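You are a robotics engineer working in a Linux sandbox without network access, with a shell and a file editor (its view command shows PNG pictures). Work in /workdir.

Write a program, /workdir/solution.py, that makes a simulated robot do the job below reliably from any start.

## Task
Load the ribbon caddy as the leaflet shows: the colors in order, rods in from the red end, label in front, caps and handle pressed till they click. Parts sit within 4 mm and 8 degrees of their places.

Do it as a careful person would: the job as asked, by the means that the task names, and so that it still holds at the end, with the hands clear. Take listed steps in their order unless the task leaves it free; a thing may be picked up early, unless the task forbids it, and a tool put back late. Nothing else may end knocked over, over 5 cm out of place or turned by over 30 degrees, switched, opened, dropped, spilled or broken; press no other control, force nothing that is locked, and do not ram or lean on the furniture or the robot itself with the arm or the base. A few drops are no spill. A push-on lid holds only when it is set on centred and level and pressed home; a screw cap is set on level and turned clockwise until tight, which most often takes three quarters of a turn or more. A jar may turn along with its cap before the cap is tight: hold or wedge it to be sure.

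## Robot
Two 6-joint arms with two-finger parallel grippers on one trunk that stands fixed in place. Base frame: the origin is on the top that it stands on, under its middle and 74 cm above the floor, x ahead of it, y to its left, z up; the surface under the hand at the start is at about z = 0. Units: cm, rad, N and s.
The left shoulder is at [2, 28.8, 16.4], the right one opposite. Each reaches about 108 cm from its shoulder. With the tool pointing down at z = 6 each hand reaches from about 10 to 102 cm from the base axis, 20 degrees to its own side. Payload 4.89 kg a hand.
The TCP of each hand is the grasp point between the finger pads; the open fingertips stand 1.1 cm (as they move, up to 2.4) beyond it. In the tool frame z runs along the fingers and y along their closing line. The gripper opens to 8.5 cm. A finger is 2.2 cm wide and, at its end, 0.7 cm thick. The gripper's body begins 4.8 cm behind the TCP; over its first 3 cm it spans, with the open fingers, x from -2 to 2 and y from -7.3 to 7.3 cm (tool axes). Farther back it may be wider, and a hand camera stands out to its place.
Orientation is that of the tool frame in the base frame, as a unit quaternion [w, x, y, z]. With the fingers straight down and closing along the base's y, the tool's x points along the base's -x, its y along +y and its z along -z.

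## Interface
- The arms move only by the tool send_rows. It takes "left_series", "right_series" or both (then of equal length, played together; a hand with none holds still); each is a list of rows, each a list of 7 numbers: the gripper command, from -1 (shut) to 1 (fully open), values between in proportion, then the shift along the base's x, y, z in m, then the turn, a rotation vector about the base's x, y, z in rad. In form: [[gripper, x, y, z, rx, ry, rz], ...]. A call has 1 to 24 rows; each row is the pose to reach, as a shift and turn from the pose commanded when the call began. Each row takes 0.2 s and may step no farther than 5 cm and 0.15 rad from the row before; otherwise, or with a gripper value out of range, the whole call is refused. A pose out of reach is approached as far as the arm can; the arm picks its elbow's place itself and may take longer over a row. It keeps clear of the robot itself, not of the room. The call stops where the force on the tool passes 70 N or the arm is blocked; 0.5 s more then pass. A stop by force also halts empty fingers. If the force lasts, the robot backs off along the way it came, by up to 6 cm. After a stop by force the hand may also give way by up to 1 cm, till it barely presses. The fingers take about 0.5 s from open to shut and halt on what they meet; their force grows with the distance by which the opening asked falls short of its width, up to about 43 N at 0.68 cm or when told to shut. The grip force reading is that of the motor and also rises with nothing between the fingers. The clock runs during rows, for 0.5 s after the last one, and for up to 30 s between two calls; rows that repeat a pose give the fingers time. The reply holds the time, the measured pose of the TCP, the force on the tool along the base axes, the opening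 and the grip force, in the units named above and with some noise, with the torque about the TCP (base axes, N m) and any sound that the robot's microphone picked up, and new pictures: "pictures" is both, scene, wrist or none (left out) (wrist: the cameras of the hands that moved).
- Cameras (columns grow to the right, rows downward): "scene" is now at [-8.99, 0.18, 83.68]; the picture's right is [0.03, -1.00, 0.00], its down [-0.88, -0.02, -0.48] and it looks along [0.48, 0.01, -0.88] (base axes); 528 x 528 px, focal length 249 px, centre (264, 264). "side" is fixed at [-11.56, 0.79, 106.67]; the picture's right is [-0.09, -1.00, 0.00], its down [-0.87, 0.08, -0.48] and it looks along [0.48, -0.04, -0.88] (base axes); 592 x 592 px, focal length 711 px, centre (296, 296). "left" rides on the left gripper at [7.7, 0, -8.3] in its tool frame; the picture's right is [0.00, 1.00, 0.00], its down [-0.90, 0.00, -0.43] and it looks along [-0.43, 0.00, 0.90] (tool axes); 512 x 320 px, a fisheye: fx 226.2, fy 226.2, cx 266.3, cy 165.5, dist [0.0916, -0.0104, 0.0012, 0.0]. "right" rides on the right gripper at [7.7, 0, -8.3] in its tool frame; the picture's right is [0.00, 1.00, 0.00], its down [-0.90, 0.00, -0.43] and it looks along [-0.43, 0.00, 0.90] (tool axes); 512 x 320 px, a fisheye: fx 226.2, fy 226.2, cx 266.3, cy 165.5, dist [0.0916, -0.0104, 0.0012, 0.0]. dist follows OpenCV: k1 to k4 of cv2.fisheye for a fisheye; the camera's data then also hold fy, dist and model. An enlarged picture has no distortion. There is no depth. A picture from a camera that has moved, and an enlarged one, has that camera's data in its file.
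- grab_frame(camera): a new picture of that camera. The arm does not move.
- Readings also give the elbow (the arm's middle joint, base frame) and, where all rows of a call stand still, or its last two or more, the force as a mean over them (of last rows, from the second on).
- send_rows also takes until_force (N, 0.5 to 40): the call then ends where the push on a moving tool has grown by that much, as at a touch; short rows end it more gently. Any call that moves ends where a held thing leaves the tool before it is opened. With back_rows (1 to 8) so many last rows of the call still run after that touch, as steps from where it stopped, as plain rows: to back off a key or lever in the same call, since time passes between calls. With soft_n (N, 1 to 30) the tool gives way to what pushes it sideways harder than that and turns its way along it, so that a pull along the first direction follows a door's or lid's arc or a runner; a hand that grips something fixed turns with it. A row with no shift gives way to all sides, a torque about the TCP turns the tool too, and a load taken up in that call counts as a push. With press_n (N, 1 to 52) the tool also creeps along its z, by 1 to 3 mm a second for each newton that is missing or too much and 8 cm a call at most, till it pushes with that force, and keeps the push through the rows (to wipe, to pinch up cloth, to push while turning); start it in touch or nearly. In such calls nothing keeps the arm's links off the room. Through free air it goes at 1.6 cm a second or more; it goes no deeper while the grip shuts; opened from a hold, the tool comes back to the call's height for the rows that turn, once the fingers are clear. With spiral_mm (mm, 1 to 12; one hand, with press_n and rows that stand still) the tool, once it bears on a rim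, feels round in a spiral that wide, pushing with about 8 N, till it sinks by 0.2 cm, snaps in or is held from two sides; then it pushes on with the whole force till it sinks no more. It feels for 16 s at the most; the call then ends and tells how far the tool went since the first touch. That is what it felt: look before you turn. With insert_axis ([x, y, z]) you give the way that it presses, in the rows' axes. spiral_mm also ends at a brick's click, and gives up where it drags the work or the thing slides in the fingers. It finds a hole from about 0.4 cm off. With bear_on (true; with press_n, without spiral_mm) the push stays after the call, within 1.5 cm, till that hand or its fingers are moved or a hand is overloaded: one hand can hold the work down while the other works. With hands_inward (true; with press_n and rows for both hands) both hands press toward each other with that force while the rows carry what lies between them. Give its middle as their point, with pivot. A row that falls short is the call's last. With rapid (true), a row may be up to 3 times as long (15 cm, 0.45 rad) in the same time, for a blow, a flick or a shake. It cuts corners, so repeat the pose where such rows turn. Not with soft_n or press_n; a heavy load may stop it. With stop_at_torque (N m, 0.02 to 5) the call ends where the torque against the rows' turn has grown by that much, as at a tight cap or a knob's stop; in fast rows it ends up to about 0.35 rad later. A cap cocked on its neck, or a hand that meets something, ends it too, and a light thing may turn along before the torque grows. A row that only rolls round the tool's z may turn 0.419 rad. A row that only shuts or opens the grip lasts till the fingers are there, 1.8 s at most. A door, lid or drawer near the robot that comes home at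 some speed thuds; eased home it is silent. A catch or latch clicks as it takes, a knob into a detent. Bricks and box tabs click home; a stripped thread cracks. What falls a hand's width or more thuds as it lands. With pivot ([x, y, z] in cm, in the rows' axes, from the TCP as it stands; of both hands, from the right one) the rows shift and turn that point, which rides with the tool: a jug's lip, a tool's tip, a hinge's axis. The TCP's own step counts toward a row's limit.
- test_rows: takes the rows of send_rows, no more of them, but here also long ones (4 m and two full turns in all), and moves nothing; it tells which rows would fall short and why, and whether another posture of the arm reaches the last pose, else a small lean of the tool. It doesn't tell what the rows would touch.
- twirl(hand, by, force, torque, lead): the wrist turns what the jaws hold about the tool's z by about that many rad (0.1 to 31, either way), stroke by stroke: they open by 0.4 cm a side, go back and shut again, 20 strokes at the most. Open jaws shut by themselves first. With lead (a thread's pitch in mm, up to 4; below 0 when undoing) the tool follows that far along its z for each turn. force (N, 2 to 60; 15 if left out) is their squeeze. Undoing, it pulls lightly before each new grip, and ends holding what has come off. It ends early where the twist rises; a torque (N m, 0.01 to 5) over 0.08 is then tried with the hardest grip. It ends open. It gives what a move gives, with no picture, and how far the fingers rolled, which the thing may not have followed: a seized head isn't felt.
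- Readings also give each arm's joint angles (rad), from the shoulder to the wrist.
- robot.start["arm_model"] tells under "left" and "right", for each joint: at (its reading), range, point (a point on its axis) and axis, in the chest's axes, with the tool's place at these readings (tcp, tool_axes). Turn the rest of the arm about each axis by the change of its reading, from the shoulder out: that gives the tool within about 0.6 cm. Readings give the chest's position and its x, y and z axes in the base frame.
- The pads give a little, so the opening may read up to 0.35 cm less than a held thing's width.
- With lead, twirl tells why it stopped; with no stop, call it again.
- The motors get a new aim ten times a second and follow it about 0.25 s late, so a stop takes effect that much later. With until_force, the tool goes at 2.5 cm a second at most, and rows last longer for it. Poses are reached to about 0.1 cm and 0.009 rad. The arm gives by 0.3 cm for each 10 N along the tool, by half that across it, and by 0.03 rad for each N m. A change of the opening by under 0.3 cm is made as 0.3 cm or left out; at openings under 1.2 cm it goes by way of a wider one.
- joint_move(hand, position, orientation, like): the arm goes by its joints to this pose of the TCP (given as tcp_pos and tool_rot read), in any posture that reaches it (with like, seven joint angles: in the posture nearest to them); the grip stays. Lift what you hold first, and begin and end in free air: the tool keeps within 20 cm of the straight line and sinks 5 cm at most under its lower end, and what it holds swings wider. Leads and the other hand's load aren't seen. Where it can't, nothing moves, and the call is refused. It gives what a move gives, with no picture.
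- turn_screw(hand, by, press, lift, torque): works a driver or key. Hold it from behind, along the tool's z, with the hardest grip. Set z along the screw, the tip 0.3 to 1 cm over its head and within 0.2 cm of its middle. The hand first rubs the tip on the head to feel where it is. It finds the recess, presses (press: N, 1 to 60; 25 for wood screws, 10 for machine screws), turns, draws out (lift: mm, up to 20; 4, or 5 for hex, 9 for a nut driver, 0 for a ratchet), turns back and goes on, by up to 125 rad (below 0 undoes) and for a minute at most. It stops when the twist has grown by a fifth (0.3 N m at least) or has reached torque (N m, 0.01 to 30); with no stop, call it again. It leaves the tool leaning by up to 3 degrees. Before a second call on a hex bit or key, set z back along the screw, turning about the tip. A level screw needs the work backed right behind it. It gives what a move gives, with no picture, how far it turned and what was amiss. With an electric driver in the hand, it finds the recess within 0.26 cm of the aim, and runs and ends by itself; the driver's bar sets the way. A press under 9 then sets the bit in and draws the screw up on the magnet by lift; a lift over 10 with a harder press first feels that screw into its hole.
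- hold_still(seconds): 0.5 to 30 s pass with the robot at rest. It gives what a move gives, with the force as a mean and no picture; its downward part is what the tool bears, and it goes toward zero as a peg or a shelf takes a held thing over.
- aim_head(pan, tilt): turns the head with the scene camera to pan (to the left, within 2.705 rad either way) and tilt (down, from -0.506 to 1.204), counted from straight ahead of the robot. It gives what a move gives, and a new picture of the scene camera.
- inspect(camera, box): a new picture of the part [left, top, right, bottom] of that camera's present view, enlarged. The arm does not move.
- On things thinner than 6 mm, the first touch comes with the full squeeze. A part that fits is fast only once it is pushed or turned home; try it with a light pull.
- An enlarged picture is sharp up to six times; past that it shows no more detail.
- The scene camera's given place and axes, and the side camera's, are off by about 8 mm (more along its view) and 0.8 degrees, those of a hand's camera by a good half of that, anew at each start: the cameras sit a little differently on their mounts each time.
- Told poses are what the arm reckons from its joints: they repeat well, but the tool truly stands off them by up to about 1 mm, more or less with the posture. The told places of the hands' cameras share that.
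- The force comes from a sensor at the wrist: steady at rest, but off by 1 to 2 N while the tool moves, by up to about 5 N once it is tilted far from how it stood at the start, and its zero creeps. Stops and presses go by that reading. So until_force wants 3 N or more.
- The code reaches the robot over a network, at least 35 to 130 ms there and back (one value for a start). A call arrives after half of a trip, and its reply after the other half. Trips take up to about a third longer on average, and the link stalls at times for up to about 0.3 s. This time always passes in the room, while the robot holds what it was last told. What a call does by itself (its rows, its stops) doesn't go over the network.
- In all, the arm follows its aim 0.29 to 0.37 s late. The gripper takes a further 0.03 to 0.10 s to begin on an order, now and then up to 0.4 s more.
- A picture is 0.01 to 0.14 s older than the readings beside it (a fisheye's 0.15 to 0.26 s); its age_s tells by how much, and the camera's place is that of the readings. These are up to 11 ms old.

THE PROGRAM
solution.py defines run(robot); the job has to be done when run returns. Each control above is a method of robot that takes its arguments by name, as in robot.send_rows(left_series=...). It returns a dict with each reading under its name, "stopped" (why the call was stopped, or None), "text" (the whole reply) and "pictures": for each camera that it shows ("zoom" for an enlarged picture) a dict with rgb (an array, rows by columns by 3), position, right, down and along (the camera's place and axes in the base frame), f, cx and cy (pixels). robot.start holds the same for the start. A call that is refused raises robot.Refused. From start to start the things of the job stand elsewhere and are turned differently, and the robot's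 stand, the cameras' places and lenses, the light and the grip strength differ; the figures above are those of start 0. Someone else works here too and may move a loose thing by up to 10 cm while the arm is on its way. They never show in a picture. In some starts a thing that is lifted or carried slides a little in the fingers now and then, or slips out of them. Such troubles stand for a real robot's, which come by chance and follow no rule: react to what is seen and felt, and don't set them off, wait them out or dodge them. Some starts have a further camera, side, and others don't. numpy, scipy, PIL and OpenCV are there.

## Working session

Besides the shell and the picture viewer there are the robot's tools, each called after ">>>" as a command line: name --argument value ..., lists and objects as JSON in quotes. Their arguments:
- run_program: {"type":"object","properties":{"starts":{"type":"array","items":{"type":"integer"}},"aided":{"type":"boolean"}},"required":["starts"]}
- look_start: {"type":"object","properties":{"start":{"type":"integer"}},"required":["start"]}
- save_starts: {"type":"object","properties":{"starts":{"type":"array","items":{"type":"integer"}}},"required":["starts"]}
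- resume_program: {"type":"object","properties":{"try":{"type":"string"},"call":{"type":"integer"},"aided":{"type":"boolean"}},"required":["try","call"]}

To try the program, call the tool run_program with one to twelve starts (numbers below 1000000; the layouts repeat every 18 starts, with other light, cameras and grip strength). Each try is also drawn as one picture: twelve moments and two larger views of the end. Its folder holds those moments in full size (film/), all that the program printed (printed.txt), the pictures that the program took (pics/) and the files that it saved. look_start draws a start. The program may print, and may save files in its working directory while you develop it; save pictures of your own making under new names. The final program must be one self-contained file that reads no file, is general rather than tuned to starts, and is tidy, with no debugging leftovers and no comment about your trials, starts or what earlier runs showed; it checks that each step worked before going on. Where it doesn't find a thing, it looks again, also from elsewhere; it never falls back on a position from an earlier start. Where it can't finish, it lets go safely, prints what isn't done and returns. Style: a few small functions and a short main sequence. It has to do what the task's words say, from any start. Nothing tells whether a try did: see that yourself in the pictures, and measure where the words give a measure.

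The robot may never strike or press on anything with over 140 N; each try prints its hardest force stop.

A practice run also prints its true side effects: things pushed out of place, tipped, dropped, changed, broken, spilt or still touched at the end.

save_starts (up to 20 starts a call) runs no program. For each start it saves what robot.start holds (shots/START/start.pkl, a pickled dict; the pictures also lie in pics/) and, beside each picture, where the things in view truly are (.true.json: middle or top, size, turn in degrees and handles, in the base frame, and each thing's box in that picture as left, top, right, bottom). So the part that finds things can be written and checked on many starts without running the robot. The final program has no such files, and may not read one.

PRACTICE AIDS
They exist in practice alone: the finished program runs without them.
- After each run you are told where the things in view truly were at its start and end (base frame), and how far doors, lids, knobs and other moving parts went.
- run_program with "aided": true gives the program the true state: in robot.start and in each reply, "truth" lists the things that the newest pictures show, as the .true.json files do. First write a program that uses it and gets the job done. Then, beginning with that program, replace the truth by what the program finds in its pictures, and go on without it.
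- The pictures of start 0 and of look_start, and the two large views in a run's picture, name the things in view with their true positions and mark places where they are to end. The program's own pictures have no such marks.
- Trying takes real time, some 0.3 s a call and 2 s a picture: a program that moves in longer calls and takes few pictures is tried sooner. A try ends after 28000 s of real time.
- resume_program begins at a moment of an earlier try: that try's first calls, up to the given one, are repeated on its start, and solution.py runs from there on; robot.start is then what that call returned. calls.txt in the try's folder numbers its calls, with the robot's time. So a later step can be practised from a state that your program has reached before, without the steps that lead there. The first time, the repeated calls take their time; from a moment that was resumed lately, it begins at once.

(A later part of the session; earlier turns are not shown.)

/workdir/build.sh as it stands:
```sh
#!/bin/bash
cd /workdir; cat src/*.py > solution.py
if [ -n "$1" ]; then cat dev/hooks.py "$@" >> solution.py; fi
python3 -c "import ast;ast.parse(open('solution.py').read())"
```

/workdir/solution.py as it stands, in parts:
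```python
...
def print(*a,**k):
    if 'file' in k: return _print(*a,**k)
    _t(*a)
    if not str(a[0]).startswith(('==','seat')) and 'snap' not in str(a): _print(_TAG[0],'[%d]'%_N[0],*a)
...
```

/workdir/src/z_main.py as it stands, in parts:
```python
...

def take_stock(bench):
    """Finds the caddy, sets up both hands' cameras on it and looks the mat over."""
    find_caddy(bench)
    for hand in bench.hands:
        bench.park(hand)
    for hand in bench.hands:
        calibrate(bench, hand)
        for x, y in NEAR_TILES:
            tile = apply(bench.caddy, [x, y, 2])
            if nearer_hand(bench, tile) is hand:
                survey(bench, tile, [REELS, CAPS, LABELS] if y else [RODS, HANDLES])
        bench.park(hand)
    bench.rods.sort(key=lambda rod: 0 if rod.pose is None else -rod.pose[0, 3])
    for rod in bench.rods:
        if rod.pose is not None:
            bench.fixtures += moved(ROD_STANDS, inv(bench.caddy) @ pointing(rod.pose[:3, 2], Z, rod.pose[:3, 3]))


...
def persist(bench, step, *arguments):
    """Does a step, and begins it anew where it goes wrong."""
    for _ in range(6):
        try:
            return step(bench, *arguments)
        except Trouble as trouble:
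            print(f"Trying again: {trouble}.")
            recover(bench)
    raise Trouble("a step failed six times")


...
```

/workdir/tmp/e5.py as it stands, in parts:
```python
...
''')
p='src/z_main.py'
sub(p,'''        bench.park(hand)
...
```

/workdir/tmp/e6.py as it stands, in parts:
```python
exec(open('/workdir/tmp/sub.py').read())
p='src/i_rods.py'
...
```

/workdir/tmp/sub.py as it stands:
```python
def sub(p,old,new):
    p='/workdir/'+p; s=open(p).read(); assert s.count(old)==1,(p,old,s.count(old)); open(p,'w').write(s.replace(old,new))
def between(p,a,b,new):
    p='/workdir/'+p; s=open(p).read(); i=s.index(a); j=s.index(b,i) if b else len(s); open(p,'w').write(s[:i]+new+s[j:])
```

```bash
cd /workdir && cat src/c_vision.py; grep -n "handle" runs/038_start49/trace.txt | head; tail -25 runs/044_start111/trace.txt
```

```text
# ---------------------------------------------------------------- seeing

Fit = namedtuple("Fit", "pose quality")


class View:
    """An undistorted picture, the pose of its camera and the solids known to stand in the way."""

    def __init__(self, rgb, pose, focal, centre, blockers=(), white=1):
        self.rgb, self.pose, self.focal, self.centre, self.white = rgb, pose, focal, np.array(centre), white
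        self.blockers = [solid for solid in blockers if clearance([solid], pose[:3, 3]) > 2]
        self.size = np.array(rgb.shape[1::-1])
        self.smooth = cv2.GaussianBlur(np.sqrt(rgb.astype(np.float32) * 255), (0, 0), 0.9)

    def project(self, local):
        """The pixels of points that are given in the camera's frame."""
        return local[..., :2] / np.maximum(local[..., 2:], 0.1) * self.focal + self.centre

    def pixels(self, points):
        return self.project(apply(inv(self.pose), points))

    def ground(self, pixels, height):
        """Where the rays through these pixels meet a level plane."""
        rays = np.insert((pixels - self.centre) / self.focal, 2, 1, axis=-1) @ self.pose[:3, :3].T
        return self.pose[:3, 3] + rays * (height - self.pose[2, 3]) / rays[..., 2:]

    def shows(self, points, margin=3):
        pixels = self.pixels(points)
        inside = ((pixels > margin) & (pixels < self.size - margin)).all(1)
        return inside & ~hidden(self.blockers, points, self.pose[:3, 3])

    def colour(self, points):
        """The median colour at these points as a share of white; not a number where too few of them show."""
        pixels = np.round(self.pixels(points[self.shows(points)])).astype(int)
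        if len(pixels) < 0.25 * len(points):
            return np.full(3, np.nan)
        return (np.median(self.rgb[pixels[:, 1], pixels[:, 0]], axis=0) + 4.0) / self.white

    def facing(self, plane, half, scale):
        """The picture as a camera would take it that faces this plane squarely, in pixels of scale cm."""
        eye = apply(inv(plane), self.pose[:3, 3])
        count = int(2 * half / scale)
        pose = plane @ frame(np.diag([1, -1, -1]), eye)
        centre = count / 2 + np.array([eye[0], -eye[1]]) / scale
        steps = (np.arange(count) - count / 2) * scale
        grid = apply(plane, np.stack([*np.meshgrid(steps, -steps), np.zeros((count, count))], -1))
        source = self.pixels(grid).astype(np.float32)
        shrink = self.focal * scale / norm(eye)
        rgb = cv2.GaussianBlur(self.rgb, (0, 0), 0.4 * shrink) if shrink > 1.2 else self.rgb
        rgb = cv2.remap(rgb, source[..., 0], source[..., 1], cv2.INTER_LINEAR, borderMode=cv2.BORDER_REPLICATE)
        view = View(rgb, pose, eye[2] / scale, centre)
        view.valid = ((source > 0) & (source < self.size - 1)).all(-1)
        return view

    def trace(self, shape, relative):
        """The visible outline of a shape at this pose in the camera's frame: points, pixels and normals."""
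        points, tangents = shape.outline(inv(relative)[:3, 3])
        pixels = self.project(apply(relative, points))
        heading = self.project(apply(relative, points + 0.01 * tangents)) - pixels
        keep = ((pixels > 3) & (pixels < self.size - 3)).all(1)
        keep &= norm(heading, axis=1) > 0.001 * self.focal / norm(relative[:3, 3])
        keep &= ~hidden(self.blockers, apply(self.pose @ relative, points), self.pose[:3, 3])
        return points[keep], pixels[keep], unit(heading[keep])[:, ::-1] * (1, -1)

    def edges_near(self, pixels, normals, reach):
        """How far along each normal the likeliest edge lies, and whether there is one."""
        offsets = np.arange(-reach - 1, reach + 1.01, 0.5)
        profile = 0
        for aside in (-2, 0, 2):
            spots = (pixels + aside * normals[:, ::-1] * (1, -1))[:, None] + normals[:, None] * offsets[:, None]
            spots = spots.astype(np.float32)
            profile += cv2.remap(self.smooth, spots[..., 0], spots[..., 1], cv2.INTER_LINEAR,
                                 borderMode=cv2.BORDER_REPLICATE) / 3
        slope = norm(profile[:, 2:] - profile[:, :-2], axis=2)
        before, here, after, offsets = slope[:, :-2], slope[:, 1:-1], slope[:, 2:], offsets[2:-2]
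        peaks = np.where((here > before) & (here >= after) & (here > 2.5), here, 0)
        choice = np.arange(len(pixels)), (np.minimum(peaks, 25) * np.exp(-(offsets / reach) ** 2)).argmax(1)
        bend = np.minimum(before - 2 * here + after, -1e-6)
        return offsets[choice[1]] + np.clip(0.25 * ((before - after) / bend)[choice], -0.5, 0.5), peaks[choice] > 0

    def edge_field(self):
        """Each pixel's edge direction as a doubled angle, of a length that saturates with the contrast."""
        dx, dy = (cv2.Sobel(self.smooth, cv2.CV_32F, *order, scale=1 / 8) for order in ((1, 0), (0, 1)))
        field = np.stack([(dx * dx - dy * dy).sum(2), (2 * dx * dy).sum(2)], -1)
        return field / ((dx * dx + dy * dy).sum(2, keepdims=True) + 12) * self.valid[..., None]


def scan(shape, view, poses, radius, scale, count=1, plane=None):
    """The best matches for a shape that lies like one of these poses, shifted in a plane by up to radius."""
    plane = shift(poses[0][:3, 3]) if plane is None else plane
    flat = view.facing(plane, radius + 1.2 * norm(shape.points, axis=1).max(), scale)
    field = flat.edge_field()
    reach = int(radius / scale)
    scores = np.full((len(poses), 2 * reach + 1, 2 * reach + 1), -1, np.float32)
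    for score, pose in zip(scores, poses):
        _, pixels, normals = flat.trace(shape, inv(flat.pose) @ pose)
        if len(pixels) < 12:
            continue
        spots = np.round(pixels).astype(int)
        low, size = spots.min(0), np.ptp(spots, axis=0) + 1
        stencil = np.zeros((size[1], size[0], 2), np.float32)
        doubled = np.column_stack([normals[:, 0] ** 2 - normals[:, 1] ** 2, 2 * normals.prod(1)])
        np.add.at(stencil, tuple((spots - low).T[::-1]), doubled / (len(spots) + 20))
        padded = np.pad(field, ((reach, reach), (reach, reach), (0, 0)))
        window = padded[low[1]:low[1] + size[1] + 2 * reach, low[0]:low[0] + size[0] + 2 * reach]
        score[:] = cv2.matchTemplate(window, stencil, cv2.TM_CCORR)
    peaks, found = scores.max(0), []
    for _ in range(count):
        row, column = np.unravel_index(peaks.argmax(), peaks.shape)
        offset = plane[:3, :3] @ [(column - reach) * scale, (reach - row) * scale, 0]
        found.append(Fit(shift(offset) @ poses[scores[:, row, column].argmax()], float(peaks[row, column])))
        cv2.circle(peaks, (int(column), int(row)), int(1.5 / scale), -1, -1)
    return found


def refine(shape, views, relative, spread, reaches):
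    """Adjusts the numbers x until the shape, at relative(x, view) from each camera, lies on the pictures' edges.

    Gives x and the share of the outline that found an edge.
    """
    x, spread = np.zeros(len(spread)), np.array(spread, float)
    for reach in reaches:
        matches, wanted = [], 20
        for view in views:
            points, pixels, normals = view.trace(shape, relative(x * spread, view))
            if len(points):
                offsets, found = view.edges_near(pixels, normals, reach)
                matches.append((view, points[found], (pixels + offsets[:, None] * normals)[found], normals[found]))
                wanted += len(points)

        def misses(x):
            return np.concatenate([[]] + [
                ((view.project(apply(relative(x * spread, view), points)) - targets) * normals).sum(1)
                for view, points, targets, normals in matches])

        def cost(x):
            miss = misses(x) / (0.35 * reach)
            return np.r_[0.7 * np.sign(miss) * np.sqrt(np.log1p(miss ** 2)), x]

        x = least_squares(cost, x, max_nfev=12).x
    return x * spread, np.exp(-(misses(x) / 1.2) ** 2).sum() / wanted


def fit(shape, views, guess, spread, reaches=(6, 4, 3, 2), axes=None):
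    """The pose near guess that suits the pictures. Spread tells how free it is along and about the axes."""
    pivot = placed(guess if axes is None else axes, guess[:3, 3])
    rest = inv(pivot) @ guess
    to_camera = {view: inv(view.pose) @ pivot for view in views}
    x, quality = refine(shape, views, lambda x, view: to_camera[view] @ twist(x) @ rest, spread, reaches)
    return Fit(pivot @ twist(x) @ rest, quality)


def best(fits):
    return max(fits, key=lambda one: one.quality)


def locate(shape, view, guess, radius, depth=0.001):
    """Finds a round shape that is seen roughly end on, within radius of the guess's axis."""
    plane = pointing(guess[:3, 2] * apply(inv(guess), view.pose[:3, 3])[2], guess[:3, 0], guess[:3, 3])
    rough = scan(shape, view, [guess], radius, 0.04, plane=plane)[0].pose
    return fit(shape, [view], rough, [0.2, 0.2, depth, 0.001, 0.001, 0.001], (4, 3, 2))


168:[561] == handle call 561 t 899
183:[637] push left seat_handle left 9.23 F [ 1.6 -1.6  2. ]
187:[729] Trying again: the handle is nowhere to be seen.
[638] shut right 1.6 42.0
[641] push right set_down left 0.92 F [-0.3  0.4  2.2]
[643] Trying again: the handle does not click.
[650] caddy 0.81 [ 0.17 -0.12 -0.  ] -0.85
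[657] caddy 0.80 [-0.02  0.   -0.  ] 0.01
[669] push right take left 0.01 F [-0.5  0.4  1.7]
[671] shut right 1.6 41.4
[673] shut right 1.6 41.4
[680] push left pass_on left 0.02 F [0.4 4.5 1.3]
[681] shut left 1.4 41.5
[686] push left set_down left 0.70 F [0.6 0.7 2.3]
[700] push left take left 0.00 F [0.6 0.8 1.3]
[702] shut left 1.4 41.9
[704] shut left 1.4 41.8
[711] push right pass_on left 0.02 F [0.4 1.6 2.5]
[712] shut right 1.64 41.8
[717] push right set_down left 0.84 F [0.2 0.5 2.4]
[731] push right take left -0.01 F [-0.5  0.7  1.8]
[733] shut right 1.6 41.1
[735] shut right 1.6 41.6
[740] load right moved [0.05 0.03 0.03] [ 0.01  0.88 -0.18] at [0.03 0.03 2.1 ]
[742] push right feel_in left 0.03 F [-0.5  1.1  1.4]
[755]   [755] sound [('heard', 'snap')]
[756] press 22 dz -0.66 z 10.47 [-0.16, -0.02, 0.11]
[762] == end call 762 t 1330
```

```bash
cd /workdir; ls tmp | head -80; ls runs | head -20
```

```text
a.png
b.png
ba.py
cal0.pkl
d1.py
d1.txt
d2.py
d2.txt
d3.py
d4.py
d5.py
d6.py
d7.py
e1.py
e2.py
e3.py
e4.py
e5.py
e6.py
ev_all.py
ev_h.py
ev_lab.pkl
ev_lab.py
ev_load.pkl
ev_load.py
ev_r.py
ev_reels.py
ev_seat.py
f.pkl
g.py
hist.py
m.png
m2.png
mk_reels.py
mon.txt
mont.py
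o1.txt
o2.txt
reels.pkl
rows.pkl
selfcol.pkl
selfcol.py
side0.png
side1.png
src_038
sub.py
t.py
t1.py
t2.py
t3.py
t4.py
t5.py
t6.py
t_cap.py
t_cap2.py
t_col.py
t_dbg.py
t_ho.py
t_label.py
t_label2.py
t_load.py
t_near.py
t_near2.py
t_sight.py
t_white.py
tr.py
v.py
var1.py
var2.py
002_start0
003_start0
004_start0
005_start0
006_start0
006_start13
006_start6
007_start0
007_start13
007_start15
007_start6
008_start18
008_start22
008_start24
008_start29
008_start31
009_start18
009_start31
010_start0
010_start13
```

```bash
cd /workdir && cat > tmp/e1.py <<'EOF'
exec(open('/workdir/tmp/sub.py').read())
sub('src/z_main.py','''def take_stock(bench):
''','''# A picture that makes no sense ends a step like any other trouble.
MISHAPS = Trouble, ValueError, cv2.error


def take_stock(bench):
''')
sub('src/z_main.py','''        except Trouble as trouble:
            print(f"Trying again''','''        except MISHAPS as trouble:
            print(f"Trying again''')
sub('src/z_main.py','''    except Trouble as trouble:
        print(f"Stopped''','''    except MISHAPS as trouble:
        print(f"Stopped''')
EOF
python3 tmp/e1.py; ./build.sh; awk 'length>120' solution.py; python3 -m pyflakes solution.py 2>&1 | head; wc solution.py
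python3 - <<'EOF'
import re,ast
s=open('/workdir/solution.py').read()
t=ast.parse(s)
names=set()
for n in ast.walk(t):
    if isinstance(n,(ast.FunctionDef,ast.ClassDef)): names.add(n.name)
    if isinstance(n,ast.Name) and isinstance(n.ctx,ast.Store) and n.id.isupper(): names.add(n.id)
print([n for n in names if len(re.findall(r'\b'+n+r'\b',s))<2])
EOF
./build.sh dev/full.py; cp -r src tmp/src_045
```

```text
python3.13: No module named pyflakes
 1652  9760 76447 solution.py
['run']
```

>>> run_program --starts '[198,199,200,201,202,203,204,205,206,207,208,209]' --aided false

```text
start 198: the program ran to its end; ended at 1033 s after 601 calls; force stops 0; side effects: none; picture: runs/045_start198/film.png
truly, at the start (base frame, cm): purple satin reel middle [28.0, -19.7, 1.7], turned -90.0 degrees; blue satin reel middle [29.0, 15.3, 1.7], turned 73.0 degrees; green satin reel middle [30.9, -34.4, 1.7], turned 121.0 degrees; yellow satin reel middle [37.0, 13.8, 1.7], turned -90.0 degrees; black satin reel middle [39.3, -22.6, 1.7], turned 45.0 degrees; white satin reel middle [14.7, 28.5, 1.7], turned 116.0 degrees; pink satin reel middle [40.7, -31.3, 1.7], turned -138.0 degrees; red satin reel middle [36.6, 30.7, 1.4], turned -134.0 degrees; orange satin reel middle [25.4, -26.2, 1.7], turned -87.0 degrees; brown satin reel middle [43.3, 22.6, 1.4], turned -171.0 degrees; red headed rod middle [18.6, -2.9, 2.4], turned -180.0 degrees; red headed rod middle [15.0, -2.9, 2.4], turned -180.0 degrees; caddy label middle [18.0, -20.2, 2.8], turned -90.0 degrees; white rod cap middle [18.0, 12.3, 1.6], turned -90.0 degrees; white rod cap middle [17.0, 17.0, 1.6], turned 149.0 degrees; caddy handle middle [39.7, -2.7, 1.5], turned -90.0 degrees
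truly, at the end (base frame, cm): purple satin reel middle [33.3, 3.8, 4.6], turned 1.0 degrees; blue satin reel middle [33.4, 0.5, 4.6], turned 1.0 degrees; green satin reel middle [33.4, -2.8, 4.6], turned -179.0 degrees; yellow satin reel middle [33.5, -6.1, 4.6], turned -179.0 degrees; black satin reel middle [33.5, -9.3, 4.6], turned 1.0 degrees; white satin reel middle [25.7, 3.7, 4.6], turned 1.0 degrees; pink satin reel middle [25.8, 0.3, 4.6], turned -179.0 degrees; red satin reel middle [25.8, -2.9, 4.6], turned -179.0 degrees; orange satin reel middle [25.9, -6.2, 4.6], turned 1.0 degrees; brown satin reel middle [25.9, -9.5, 4.6], turned -179.0 degrees; red headed rod middle [33.3, -3.0, 4.5], turned -179.0 degrees; red headed rod middle [25.8, -3.2, 4.5], turned -179.0 degrees; caddy label middle [21.8, -3.0, 2.9], turned -89.0 degrees; white rod cap middle [33.2, 8.0, 4.5], turned -179.0 degrees; white rod cap middle [25.6, 7.9, 4.5], turned 1.0 degrees; caddy handle middle [29.6, -2.9, 10.7], turned -89.0 degrees
clicks 3

start 199: the program ran to its end; ended at 1098 s after 621 calls; force stops 0; side effects: none; picture: runs/045_start199/film.png
truly, at the start (base frame, cm): purple satin reel middle [31.9, -15.1, 1.7], turned -135.0 degrees; blue satin reel middle [34.9, 19.2, 1.7], turned -20.0 degrees; green satin reel middle [24.6, -29.6, 1.7], turned 39.0 degrees; yellow satin reel middle [42.0, 18.8, 1.7], turned -90.0 degrees; black satin reel middle [44.5, -12.8, 1.7], turned -63.0 degrees; white satin reel middle [30.3, 27.1, 1.7], turned -81.0 degrees; pink satin reel middle [17.6, -16.7, 1.5], turned 154.0 degrees; red satin reel middle [25.6, 35.9, 1.4], turned -178.0 degrees; orange satin reel middle [33.5, -29.0, 1.7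], turned 101.0 degrees; brown satin reel middle [16.4, 25.9, 1.3], turned 24.0 degrees; red headed rod middle [23.6, 2.1, 2.4], turned -180.0 degrees; red headed rod middle [20.0, 2.1, 2.4], turned -180.0 degrees; caddy label middle [23.0, -15.2, 2.8], turned -90.0 degrees; white rod cap middle [23.0, 17.3, 1.6], turned -90.0 degrees; white rod cap middle [23.0, 21.8, 1.6], turned -90.0 degrees; caddy handle middle [44.7, 2.3, 1.5], turned -90.0 degrees
truly, at the end (base frame, cm): purple satin reel middle [38.4, 9.1, 4.6], turned -180.0 degrees; blue satin reel middle [38.4, 5.7, 4.6], turned 0.0 degrees; green satin reel middle [38.4, 2.4, 4.6], turned 0.0 degrees; yellow satin reel middle [38.4, -0.9, 4.6], turned -180.0 degrees; black satin reel middle [38.4, -4.1, 4.6], turned 0.0 degrees; white satin reel middle [30.8, 9.1, 4.6], turned -180.0 degrees; pink satin reel middle [30.8, 5.7, 4.6], turned 0.0 degrees; red satin reel middle [30.8, 2.5, 4.6], turned 0.0 degrees; orange satin reel middle [30.8, -0.9, 4.6], turned -180.0 degrees; brown satin reel middle [30.8, -4.1, 4.6], turned -180.0 degrees; red headed rod middle [38.4, 2.2, 4.5], turned 180.0 degrees; red headed rod middle [30.8, 2.2, 4.5], turned -180.0 degrees; caddy label middle [26.8, 2.4, 2.9], turned -90.0 degrees; white rod cap middle [38.4, 13.2, 4.5], turned 180.0 degrees; white rod cap middle [30.8, 13.2, 4.5], turned -180.0 degrees; caddy handle middle [34.6, 2.4, 10.7], turned -90.0 degrees
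yellow reel [113] Trying again: the left hand met something on its way to the yellow reel.
label [614]   [614] stopped stopped in row 3 (right hand): it sank and bears again, or is held from two sides; the commanded pose is now the measured one
clicks 3

start 200: the program ran to its end; ended at 1187 s after 712 calls; force stops 0; side effects: none; picture: runs/045_start200/film.png
truly, at the start (base frame, cm): purple satin reel middle [33.0, -14.7, 1.7], turned -90.0 degrees; blue satin reel middle [33.3, 24.0, 1.7], turned -70.0 degrees; green satin reel middle [18.0, -29.0, 1.6], turned -160.0 degrees; yellow satin reel middle [42.0, 18.8, 1.7], turned -90.0 degrees; black satin reel middle [43.7, -14.4, 1.7], turned 44.0 degrees; white satin reel middle [29.0, 36.3, 1.3], turned 109.0 degrees; pink satin reel middle [17.8, -19.8, 1.5], turned 62.0 degrees; red satin reel middle [46.2, 29.3, 1.7], turned -30.0 degrees; orange satin reel middle [45.2, -28.4, 1.7], turned 56.0 degrees; brown satin reel middle [19.8, 35.2, 1.5], turned -54.0 degrees; red headed rod middle [23.6, 2.1, 2.4], turned -180.0 degrees; red headed rod middle [20.0, 2.1, 2.4], turned -180.0 degrees; caddy label middle [23.0, -15.2, 2.8], turned -90.0 degrees; white rod cap middle [23.0, 17.3, 1.6], turned -90.0 degrees; white rod cap middle [23.0, 21.8, 1.6], turned -90.0 degrees; caddy handle middle [44.7, 2.3, 1.5], turned -90.0 degrees
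truly, at the end (base frame, cm): purple satin reel middle [38.4, 8.9, 4.6], turned 0.0 degrees; blue satin reel middle [38.4, 5.6, 4.6], turned -180.0 degrees; green satin reel middle [38.5, 2.2, 4.6], turned 0.0 degrees; yellow satin reel middle [38.5, -1.0, 4.6], turned -180.0 degrees; black satin reel middle [38.5, -4.3, 4.6], turned 0.0 degrees; white satin reel middle [30.8, 8.9, 4.6], turned -180.0 degrees; pink satin reel middle [30.8, 5.5, 4.6], turned -180.0 degrees; red satin reel middle [30.9, 2.2, 4.6], turned 0.0 degrees; orange satin reel middle [30.9, -1.1, 4.6], turned 0.0 degrees; brown satin reel middle [30.9, -4.3, 4.6], turned -180.0 degrees; red headed rod middle [38.4, 2.1, 4.5], turned -180.0 degrees; red headed rod middle [30.9, 2.0, 4.5], turned -180.0 degrees; caddy label middle [26.9, 2.3, 2.9], turned -90.0 degrees; white rod cap middle [38.4, 13.1, 4.5], turned -180.0 degrees; white rod cap middle [30.9, 13.1, 4.5], turned -180.0 degrees; caddy handle middle [34.7, 2.3, 10.7], turned -90.0 degrees
blue reel [176]   [176] stopped stopped in row 9 (left hand): the held thing left the tool; the commanded pose is now the measured one
blue reel [176] Trying again: the left hand was stopped: stopped in row 9 (left hand): the held thing left the tool; the commanded pose is now the measured one.
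purple reel [228] Trying again: the right hand missed the purple reel.
purple reel [276] Trying again: the purple reel does not go in.
pink reel [415]   [415] stopped stopped in row 21 (right hand): the held thing left the tool; the commanded pose is now the measured one
pink reel [415] Trying again: the right hand was stopped: stopped in row 21 (right hand): the held thing left the tool; the commanded pose is now the measured one.
label [705]   [705] stopped stopped in row 3 (right hand): it sank and bears again, or is held from two sides; the commanded pose is now the measured one
clicks 3

start 201: the program ran to its end; ended at 1102 s after 615 calls; force stops 0; side effects: none; picture: runs/045_start201/film.png
truly, at the start (base frame, cm): purple satin reel middle [30.8, -14.4, 1.7], turned -2.0 degrees; blue satin reel middle [33.0, 19.3, 1.7], turned -90.0 degrees; green satin reel middle [16.8, -30.3, 1.4], turned -117.0 degrees; yellow satin reel middle [42.0, 18.8, 1.7], turned -90.0 degrees; black satin reel middle [40.7, -16.7, 1.7], turned -63.0 degrees; white satin reel middle [16.6, 26.9, 1.4], turned -84.0 degrees; pink satin reel middle [19.0, -21.7, 1.7], turned 4.0 degrees; red satin reel middle [36.6, 30.1, 1.7], turned -33.0 degrees; orange satin reel middle [29.7, -28.0, 1.7], turned -44.0 degrees; brown satin reel middle [26.6, 30.8, 1.7], turned -5.0 degrees; red headed rod middle [23.6, 2.1, 2.4], turned -180.0 degrees; red headed rod middle [20.0, 2.1, 2.4], turned -180.0 degrees; caddy label middle [23.0, -15.2, 2.8], turned -90.0 degrees; white rod cap middle [23.0, 17.3, 1.6], turned -90.0 degrees; white rod cap middle [23.0, 21.8, 1.6], turned -90.0 degrees; caddy handle middle [44.7, 2.3, 1.5], turned -90.0 degrees
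truly, at the end (base frame, cm): purple satin reel middle [38.5, 9.2, 4.6], turned 0.0 degrees; blue satin reel middle [38.5, 5.8, 4.6], turned -180.0 degrees; green satin reel middle [38.6, 2.5, 4.6], turned -180.0 degrees; yellow satin reel middle [38.6, -0.7, 4.6], turned -180.0 degrees; black satin reel middle [38.6, -4.0, 4.6], turned 0.0 degrees; white satin reel middle [30.9, 9.1, 4.6], turned 0.0 degrees; pink satin reel middle [30.9, 5.8, 4.6], turned -180.0 degrees; red satin reel middle [31.0, 2.5, 4.6], turned 0.0 degrees; orange satin reel middle [31.0, -0.8, 4.6], turned 0.0 degrees; brown satin reel middle [31.0, -4.1, 4.6], turned 0.0 degrees; red headed rod middle [38.5, 2.3, 4.5], turned -180.0 degrees; red headed rod middle [31.0, 2.3, 4.5], turned -180.0 degrees; caddy label middle [26.9, 2.5, 2.9], turned -90.0 degrees; white rod cap middle [30.9, 13.3, 4.5], turned -180.0 degrees; white rod cap middle [38.4, 13.4, 4.5], turned -180.0 degrees; caddy handle middle [34.8, 2.5, 10.7], turned -90.0 degrees
black reel [96] Trying again: the left hand finds no free way.
label [608]   [608] stopped stopped in row 3 (right hand): it sank and bears again, or is held from two sides; the commanded pose is now the measured one
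clicks 3

start 202: the program ran to its end; ended at 1033 s after 619 calls; force stops 0; side effects: none; picture: runs/045_start202/film.png
truly, at the start (base frame, cm): purple satin reel middle [26.0, -14.3, 1.7], turned -177.0 degrees; blue satin reel middle [25.4, 19.1, 1.7], turned 23.0 degrees; green satin reel middle [15.3, -26.2, 1.7], turned 45.0 degrees; yellow satin reel middle [33.6, 19.0, 1.7], turned -55.0 degrees; black satin reel middle [35.9, -18.1, 1.7], turned 33.0 degrees; white satin reel middle [33.8, 28.8, 1.7], turned -98.0 degrees; pink satin reel middle [41.1, -26.7, 1.7], turned 91.0 degrees; red satin reel middle [41.6, 34.5, 1.5], turned -101.0 degrees; orange satin reel middle [23.7, -22.9, 1.7], turned -48.0 degrees; brown satin reel middle [16.0, 33.8, 1.7], turned 14.0 degrees; red headed rod middle [18.6, 2.1, 2.4], turned -180.0 degrees; red headed rod middle [15.0, 2.1, 2.4], turned -180.0 degrees; caddy label middle [18.0, -15.2, 2.8], turned -90.0 degrees; white rod cap middle [18.0, 17.3, 1.6], turned -90.0 degrees; white rod cap middle [16.4, 23.3, 1.6], turned -172.0 degrees; caddy handle middle [39.7, 2.3, 1.5], turned -90.0 degrees
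truly, at the end (base frame, cm): purple satin reel middle [33.3, 8.9, 4.6], turned -180.0 degrees; blue satin reel middle [33.4, 5.6, 4.6], turned 0.0 degrees; green satin reel middle [33.4, 2.4, 4.6], turned -180.0 degrees; yellow satin reel middle [33.4, -0.9, 4.6], turned 0.0 degrees; black satin reel middle [33.4, -4.3, 4.6], turned 0.0 degrees; white satin reel middle [25.7, 9.0, 4.6], turned -180.0 degrees; pink satin reel middle [25.8, 5.6, 4.6], turned -180.0 degrees; red satin reel middle [25.8, 2.4, 4.6], turned -180.0 degrees; orange satin reel middle [25.8, -1.0, 4.6], turned 0.0 degrees; brown satin reel middle [25.8, -4.3, 4.6], turned -180.0 degrees; red headed rod middle [33.3, 2.1, 4.5], turned -180.0 degrees; red headed rod middle [25.8, 2.1, 4.5], turned -180.0 degrees; caddy label middle [21.7, 2.4, 2.9], turned -90.0 degrees; white rod cap middle [33.3, 13.2, 4.5], turned -180.0 degrees; white rod cap middle [25.8, 13.1, 4.5], turned -180.0 degrees; caddy handle middle [29.6, 2.4, 10.7], turned -90.0 degrees
label [612]   [612] stopped stopped in row 3 (right hand): it sank and bears again, or is held from two sides; the commanded pose is now the measured one
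clicks 3

start 203: the program ran to its end; ended at 1040 s after 593 calls; force stops 0; side effects: none; picture: runs/045_start203/film.png
truly, at the start (base frame, cm): purple satin reel middle [31.9, -16.3, 1.7], turned 87.0 degrees; blue satin reel middle [33.0, 19.3, 1.7], turned -90.0 degrees; green satin reel middle [17.8, -20.1, 1.5], turned -31.0 degrees; yellow satin reel middle [42.0, 18.8, 1.7], turned -90.0 degrees; black satin reel middle [39.8, -16.4, 1.7], turned -68.0 degrees; white satin reel middle [32.5, 29.3, 1.7], turned -90.0 degrees; pink satin reel middle [48.1, -29.2, 1.4], turned 125.0 degrees; red satin reel middle [47.2, 34.2, 1.5], turned 125.0 degrees; orange satin reel middle [30.5, -29.5, 1.7], turned -76.0 degrees; brown satin reel middle [23.5, 28.8, 1.7], turned -90.0 degrees; red headed rod middle [23.6, 2.1, 2.4], turned -180.0 degrees; red headed rod middle [20.0, 2.1, 2.4], turned -180.0 degrees; caddy label middle [23.0, -15.2, 2.8], turned -90.0 degrees; white rod cap middle [23.0, 17.3, 1.6], turned -90.0 degrees; white rod cap middle [23.0, 21.8, 1.6], turned -90.0 degrees; caddy handle middle [44.7, 2.3, 1.5], turned -90.0 degrees
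truly, at the end (base frame, cm): purple satin reel middle [38.5, 9.0, 4.6], turned 180.0 degrees; blue satin reel middle [38.5, 5.6, 4.6], turned 180.0 degrees; green satin reel middle [38.5, 2.3, 4.6], turned 180.0 degrees; yellow satin reel middle [38.5, -0.9, 4.6], turned 180.0 degrees; black satin reel middle [38.5, -4.3, 4.6], turned 0.0 degrees; white satin reel middle [30.9, 9.0, 4.6], turned 180.0 degrees; pink satin reel middle [30.9, 5.6, 4.6], turned 180.0 degrees; red satin reel middle [30.9, 2.4, 4.6], turned 180.0 degrees; orange satin reel middle [30.9, -1.0, 4.6], turned 0.0 degrees; brown satin reel middle [30.9, -4.2, 4.6], turned 0.0 degrees; red headed rod middle [38.4, 2.1, 4.5], turned -180.0 degrees; red headed rod middle [30.9, 2.1, 4.5], turned 180.0 degrees; caddy label middle [26.9, 2.4, 2.9], turned -90.0 degrees; white rod cap middle [38.4, 13.1, 4.5], turned -180.0 degrees; white rod cap middle [31.0, 13.1, 4.5], turned 180.0 degrees; caddy handle middle [34.7, 2.3, 10.7], turned -90.0 degrees
label [586]   [586] stopped stopped in row 3 (right hand): it sank and bears again, or is held from two sides; the commanded pose is now the measured one
clicks 3

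start 204: the program ran to its end; ended at 1169 s after 665 calls; force stops 0; side effects: none; picture: runs/045_start204/film.png
truly, at the start (base frame, cm): purple satin reel middle [31.5, -8.6, 1.7], turned 94.0 degrees; blue satin reel middle [31.2, 31.5, 1.7], turned 147.0 degrees; green satin reel middle [17.2, -15.3, 1.4], turned 79.0 degrees; yellow satin reel middle [42.0, 28.8, 1.7], turned -90.0 degrees; black satin reel middle [42.7, -6.7, 1.7], turned -109.0 degrees; white satin reel middle [31.0, 41.1, 1.7], turned 65.0 degrees; pink satin reel middle [46.0, -15.1, 1.7], turned 169.0 degrees; red satin reel middle [41.6, 37.2, 1.7], turned -143.0 degrees; orange satin reel middle [31.4, -20.1, 1.6], turned 93.0 degrees; brown satin reel middle [19.9, 41.8, 1.7], turned -176.0 degrees; red headed rod middle [23.6, 12.1, 2.4], turned -180.0 degrees; red headed rod middle [20.0, 12.1, 2.4], turned -180.0 degrees; caddy label middle [23.0, -5.2, 2.8], turned -90.0 degrees; white rod cap middle [24.5, 28.5, 1.6], turned 57.0 degrees; white rod cap middle [24.7, 33.3, 1.6], turned -150.0 degrees; caddy handle middle [44.7, 12.3, 1.5], turned -90.0 degrees
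truly, at the end (base frame, cm): purple satin reel middle [38.4, 19.2, 4.6], turned 180.0 degrees; blue satin reel middle [38.4, 15.9, 4.6], turned 180.0 degrees; green satin reel middle [38.3, 12.6, 4.6], turned 180.0 degrees; yellow satin reel middle [38.3, 9.2, 4.6], turned 180.0 degrees; black satin reel middle [38.3, 5.9, 4.6], turned 0.0 degrees; white satin reel middle [30.8, 19.2, 4.6], turned 0.0 degrees; pink satin reel middle [30.8, 15.8, 4.6], turned 180.0 degrees; red satin reel middle [30.7, 12.6, 4.6], turned 180.0 degrees; orange satin reel middle [30.7, 9.2, 4.6], turned 180.0 degrees; brown satin reel middle [30.7, 5.9, 4.6], turned 0.0 degrees; red headed rod middle [38.3, 12.3, 4.5], turned 180.0 degrees; red headed rod middle [30.7, 12.4, 4.5], turned 180.0 degrees; caddy label middle [26.7, 12.6, 2.9], turned -90.0 degrees; white rod cap middle [30.8, 23.4, 4.5], turned 0.0 degrees; white rod cap middle [38.3, 23.3, 4.5], turned 180.0 degrees; caddy handle middle [34.5, 12.6, 10.7], turned -90.0 degrees
blue reel [203] Trying again: the blue reel does not go in.
brown reel [251] Trying again: there is no free way to grip the brown reel.
label [658]   [658] stopped stopped in row 3 (right hand): it sank and bears again, or is held from two sides; the commanded pose is now the measured one
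clicks 3

start 205: the program ran to its end; ended at 998 s after 599 calls; force stops 0; side effects: none; picture: runs/045_start205/film.png
truly, at the start (base frame, cm): purple satin reel middle [33.0, -14.7, 1.7], turned -90.0 degrees; blue satin reel middle [33.0, 19.3, 1.7], turned -90.0 degrees; green satin reel middle [17.9, -26.0, 1.6], turned -68.0 degrees; yellow satin reel middle [42.1, 20.5, 1.7], turned -93.0 degrees; black satin reel middle [43.8, -17.1, 1.7], turned -115.0 degrees; white satin reel middle [31.6, 35.2, 1.5], turned -64.0 degrees; pink satin reel middle [42.9, -31.5, 1.4], turned -26.0 degrees; red satin reel middle [41.4, 31.9, 1.7], turned 105.0 degrees; orange satin reel middle [27.7, -26.6, 1.7], turned 132.0 degrees; brown satin reel middle [20.8, 27.3, 1.7], turned -169.0 degrees; red headed rod middle [23.6, 2.1, 2.4], turned -180.0 degrees; red headed rod middle [20.0, 2.1, 2.4], turned -180.0 degrees; caddy label middle [23.0, -15.2, 2.8], turned -90.0 degrees; white rod cap middle [24.0, 16.5, 1.6], turned 88.0 degrees; white rod cap middle [24.4, 21.6, 1.6], turned -26.0 degrees; caddy handle middle [44.7, 2.3, 1.5], turned -90.0 degrees
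truly, at the end (base frame, cm): purple satin reel middle [38.3, 9.0, 4.6], turned 0.0 degrees; blue satin reel middle [38.4, 5.7, 4.6], turned -180.0 degrees; green satin reel middle [38.4, 2.4, 4.6], turned -180.0 degrees; yellow satin reel middle [38.4, -0.9, 4.6], turned -180.0 degrees; black satin reel middle [38.4, -4.2, 4.6], turned -180.0 degrees; white satin reel middle [30.7, 8.9, 4.6], turned 0.0 degrees; pink satin reel middle [30.8, 5.6, 4.6], turned 0.0 degrees; red satin reel middle [30.8, 2.4, 4.6], turned 178.0 degrees; orange satin reel middle [30.8, -1.0, 4.6], turned -180.0 degrees; brown satin reel middle [30.8, -4.2, 4.6], turned 0.0 degrees; red headed rod middle [38.4, 2.2, 4.5], turned -180.0 degrees; red headed rod middle [30.8, 2.2, 4.5], turned -180.0 degrees; caddy label middle [26.7, 2.4, 2.9], turned -90.0 degrees; white rod cap middle [38.4, 13.2, 4.5], turned 0.0 degrees; white rod cap middle [30.8, 13.2, 4.5], turned -180.0 degrees; caddy handle middle [34.6, 2.4, 10.7], turned -90.0 degrees
label [592]   [592] stopped stopped in row 3 (right hand): it sank and bears again, or is held from two sides; the commanded pose is now the measured one
clicks 3

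start 206: the program ran to its end; ended at 1107 s after 617 calls; force stops 0; side effects: none; picture: runs/045_start206/film.png
truly, at the start (base frame, cm): purple satin reel middle [33.9, -15.5, 1.7], turned -128.0 degrees; blue satin reel middle [31.0, 21.2, 1.7], turned -95.0 degrees; green satin reel middle [21.9, -31.0, 1.4], turned -150.0 degrees; yellow satin reel middle [38.2, 19.7, 1.7], turned -13.0 degrees; black satin reel middle [44.6, -11.5, 1.7], turned -85.0 degrees; white satin reel middle [48.3, 27.5, 1.4], turned -97.0 degrees; pink satin reel middle [45.1, -28.4, 1.7], turned 165.0 degrees; red satin reel middle [23.6, 34.0, 1.7], turned -73.0 degrees; orange satin reel middle [16.9, -22.5, 1.4], turned 178.0 degrees; brown satin reel middle [30.6, 29.9, 1.7], turned -86.0 degrees; red headed rod middle [23.6, 2.1, 2.4], turned -180.0 degrees; red headed rod middle [20.0, 2.1, 2.4], turned -180.0 degrees; caddy label middle [23.0, -15.2, 2.8], turned -90.0 degrees; white rod cap middle [23.0, 17.3, 1.6], turned -90.0 degrees; white rod cap middle [23.0, 21.8, 1.6], turned -90.0 degrees; caddy handle middle [44.7, 2.3, 1.5], turned -90.0 degrees
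truly, at the end (base frame, cm): purple satin reel middle [38.3, 8.7, 4.6], turned -179.0 degrees; blue satin reel middle [38.3, 5.5, 4.6], turned -179.0 degrees; green satin reel middle [38.4, 2.2, 4.6], turned 1.0 degrees; yellow satin reel middle [38.4, -1.1, 4.6], turned 1.0 degrees; black satin reel middle [38.5, -4.4, 4.6], turned 1.0 degrees; white satin reel middle [30.7, 8.7, 4.6], turned -179.0 degrees; pink satin reel middle [30.7, 5.4, 4.6], turned -179.0 degrees; red satin reel middle [30.8, 2.0, 4.6], turned 1.0 degrees; orange satin reel middle [30.8, -1.2, 4.6], turned 1.0 degrees; brown satin reel middle [30.9, -4.5, 4.6], turned -179.0 degrees; red headed rod middle [38.3, 2.0, 4.5], turned -179.0 degrees; red headed rod middle [30.8, 1.9, 4.5], turned -179.0 degrees; caddy label middle [26.8, 2.0, 2.9], turned -89.0 degrees; white rod cap middle [38.1, 13.0, 4.5], turned -179.0 degrees; white rod cap middle [30.7, 12.9, 4.5], turned -179.0 degrees; caddy handle middle [34.6, 2.1, 10.7], turned -89.0 degrees
purple reel [199] Trying again: the right hand met something on its way to the purple reel.
clicks 3

start 207: the program ran to its end; ended at 1081 s after 622 calls; force stops 0; side effects: none; picture: runs/045_start207/film.png
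truly, at the start (base frame, cm): purple satin reel middle [34.8, -17.4, 1.7], turned -169.0 degrees; blue satin reel middle [33.0, 19.3, 1.7], turned -90.0 degrees; green satin reel middle [24.3, -28.9, 1.7], turned -14.0 degrees; yellow satin reel middle [39.8, 17.7, 1.7], turned -89.0 degrees; black satin reel middle [42.0, -14.2, 1.7], turned -90.0 degrees; white satin reel middle [27.5, 32.3, 1.7], turned 105.0 degrees; pink satin reel middle [16.6, -29.7, 1.4], turned 99.0 degrees; red satin reel middle [16.5, 22.5, 1.3], turned 6.0 degrees; orange satin reel middle [32.5, -24.7, 1.7], turned -90.0 degrees; brown satin reel middle [19.6, 35.0, 1.5], turned 146.0 degrees; red headed rod middle [23.6, 2.1, 2.4], turned -180.0 degrees; red headed rod middle [20.0, 2.1, 2.4], turned -180.0 degrees; caddy label middle [23.0, -15.2, 2.8], turned -90.0 degrees; white rod cap middle [23.0, 17.3, 1.6], turned -90.0 degrees; white rod cap middle [23.0, 21.8, 1.6], turned -90.0 degrees; caddy handle middle [44.7, 2.3, 1.5], turned -90.0 degrees
truly, at the end (base frame, cm): purple satin reel middle [38.7, 8.9, 4.6], turned 180.0 degrees; blue satin reel middle [38.6, 5.5, 4.6], turned 180.0 degrees; green satin reel middle [38.6, 2.3, 4.6], turned 0.0 degrees; yellow satin reel middle [38.6, -1.1, 4.6], turned 180.0 degrees; black satin reel middle [38.6, -4.3, 4.6], turned 0.0 degrees; white satin reel middle [31.1, 8.8, 4.6], turned 180.0 degrees; pink satin reel middle [31.0, 5.5, 4.6], turned 0.0 degrees; red satin reel middle [31.0, 2.3, 4.6], turned 180.0 degrees; orange satin reel middle [31.0, -1.0, 4.6], turned 0.0 degrees; brown satin reel middle [31.0, -4.4, 4.6], turned 0.0 degrees; red headed rod middle [38.6, 2.0, 4.5], turned 180.0 degrees; red headed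 rod middle [31.1, 2.1, 4.5], turned 180.0 degrees; caddy label middle [27.0, 2.3, 2.9], turned -90.0 degrees; white rod cap middle [38.7, 13.1, 4.5], turned 180.0 degrees; white rod cap middle [31.1, 13.1, 4.5], turned 180.0 degrees; caddy handle middle [34.8, 2.3, 10.7], turned -90.0 degrees
handle [581]   [581] stopped stopped in row 3 (right hand): it sank and bears again, or is held from two sides; the commanded pose is now the measured one
label [615]   [615] stopped stopped in row 3 (right hand): it sank and bears again, or is held from two sides; the commanded pose is now the measured one
clicks 3

start 208: the program ran to its end; ended at 1090 s after 625 calls; force stops 0; side effects: none; picture: runs/045_start208/film.png
truly, at the start (base frame, cm): purple satin reel middle [35.8, -15.3, 1.7], turned -110.0 degrees; blue satin reel middle [31.6, 20.7, 1.7], turned -56.0 degrees; green satin reel middle [27.1, -28.2, 1.7], turned 32.0 degrees; yellow satin reel middle [39.6, 23.5, 1.7], turned 90.0 degrees; black satin reel middle [44.9, -16.4, 1.7], turned -9.0 degrees; white satin reel middle [31.0, 36.3, 1.3], turned 82.0 degrees; pink satin reel middle [48.1, -24.4, 1.4], turned 125.0 degrees; red satin reel middle [41.8, 34.9, 1.6], turned 7.0 degrees; orange satin reel middle [16.5, -16.0, 1.3], turned 120.0 degrees; brown satin reel middle [18.0, 31.1, 1.6], turned -49.0 degrees; red headed rod middle [23.6, 2.1, 2.4], turned -180.0 degrees; red headed rod middle [20.0, 2.1, 2.4], turned -180.0 degrees; caddy label middle [23.0, -15.2, 2.8], turned -90.0 degrees; white rod cap middle [23.6, 15.9, 1.6], turned -91.0 degrees; white rod cap middle [23.0, 21.8, 1.6], turned -90.0 degrees; caddy handle middle [44.7, 2.3, 1.5], turned -90.0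 degrees
truly, at the end (base frame, cm): purple satin reel middle [38.1, 8.9, 4.6], turned 2.0 degrees; blue satin reel middle [38.2, 5.5, 4.6], turned 2.0 degrees; green satin reel middle [38.3, 2.2, 4.6], turned 2.0 degrees; yellow satin reel middle [38.4, -1.1, 4.6], turned 2.0 degrees; black satin reel middle [38.5, -4.4, 4.6], turned 2.0 degrees; white satin reel middle [30.5, 8.5, 4.6], turned 2.0 degrees; pink satin reel middle [30.6, 5.2, 4.6], turned -178.0 degrees; red satin reel middle [30.7, 2.0, 4.6], turned 2.0 degrees; orange satin reel middle [30.8, -1.3, 4.6], turned -178.0 degrees; brown satin reel middle [30.9, -4.5, 4.6], turned 2.0 degrees; red headed rod middle [38.3, 2.0, 4.5], turned -179.0 degrees; red headed rod middle [30.8, 1.8, 4.5], turned -178.0 degrees; caddy label middle [26.7, 1.9, 2.9], turned -88.0 degrees; white rod cap middle [38.0, 13.0, 4.5], turned -179.0 degrees; white rod cap middle [30.4, 12.8, 4.5], turned -178.0 degrees; caddy handle middle [34.5, 2.1, 10.7], turned -88.0 degrees
purple reel [198] Trying again: the right hand met something on its way to the purple reel.
clicks 3

start 209: the program ran to its end; ended at 1108 s after 637 calls; force stops 0; side effects: none; picture: runs/045_start209/film.png
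truly, at the start (base frame, cm): purple satin reel middle [32.2, -18.2, 1.7], turned -97.0 degrees; blue satin reel middle [34.2, 19.5, 1.7], turned 83.0 degrees; green satin reel middle [18.8, -21.6, 1.7], turned -85.0 degrees; yellow satin reel middle [42.0, 18.8, 1.7], turned -90.0 degrees; black satin reel middle [39.8, -16.7, 1.7], turned 118.0 degrees; white satin reel middle [17.7, 33.2, 1.5], turned -135.0 degrees; pink satin reel middle [41.5, -24.2, 1.7], turned -90.0 degrees; red satin reel middle [40.6, 31.6, 1.7], turned -59.0 degrees; orange satin reel middle [19.5, -31.1, 1.4], turned -5.0 degrees; brown satin reel middle [16.9, 20.5, 1.4], turned 58.0 degrees; red headed rod middle [23.6, 2.1, 2.4], turned -180.0 degrees; red headed rod middle [20.0, 2.1, 2.4], turned -180.0 degrees; caddy label middle [23.0, -15.2, 2.8], turned -90.0 degrees; white rod cap middle [23.0, 17.3, 1.6], turned -90.0 degrees; white rod cap middle [23.0, 21.8, 1.6], turned -90.0 degrees; caddy handle middle [44.7, 2.3, 1.5], turned -90.0 degrees
truly, at the end (base frame, cm): purple satin reel middle [38.1, 8.8, 4.6], turned 1.0 degrees; blue satin reel middle [38.2, 5.5, 4.6], turned 1.0 degrees; green satin reel middle [38.3, 2.2, 4.6], turned 1.0 degrees; yellow satin reel middle [38.3, -1.0, 4.6], turned -179.0 degrees; black satin reel middle [38.4, -4.3, 4.6], turned -179.0 degrees; white satin reel middle [30.5, 8.7, 4.6], turned 1.0 degrees; pink satin reel middle [30.6, 5.4, 4.6], turned 1.0 degrees; red satin reel middle [30.7, 2.1, 4.6], turned 1.0 degrees; orange satin reel middle [30.7, -1.2, 4.6], turned -179.0 degrees; brown satin reel middle [30.8, -4.5, 4.6], turned -179.0 degrees; red headed rod middle [38.2, 2.0, 4.5], turned -179.0 degrees; red headed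 rod middle [30.7, 1.9, 4.5], turned -179.0 degrees; caddy label middle [26.7, 2.1, 2.9], turned -89.0 degrees; white rod cap middle [38.1, 13.0, 4.5], turned -179.0 degrees; white rod cap middle [30.5, 12.9, 4.5], turned -179.0 degrees; caddy handle middle [34.5, 2.2, 10.7], turned -89.0 degrees
handle [596]   [596] stopped stopped in row 3 (right hand): it sank and bears again, or is held from two sides; the commanded pose is now the measured one
clicks 3
```

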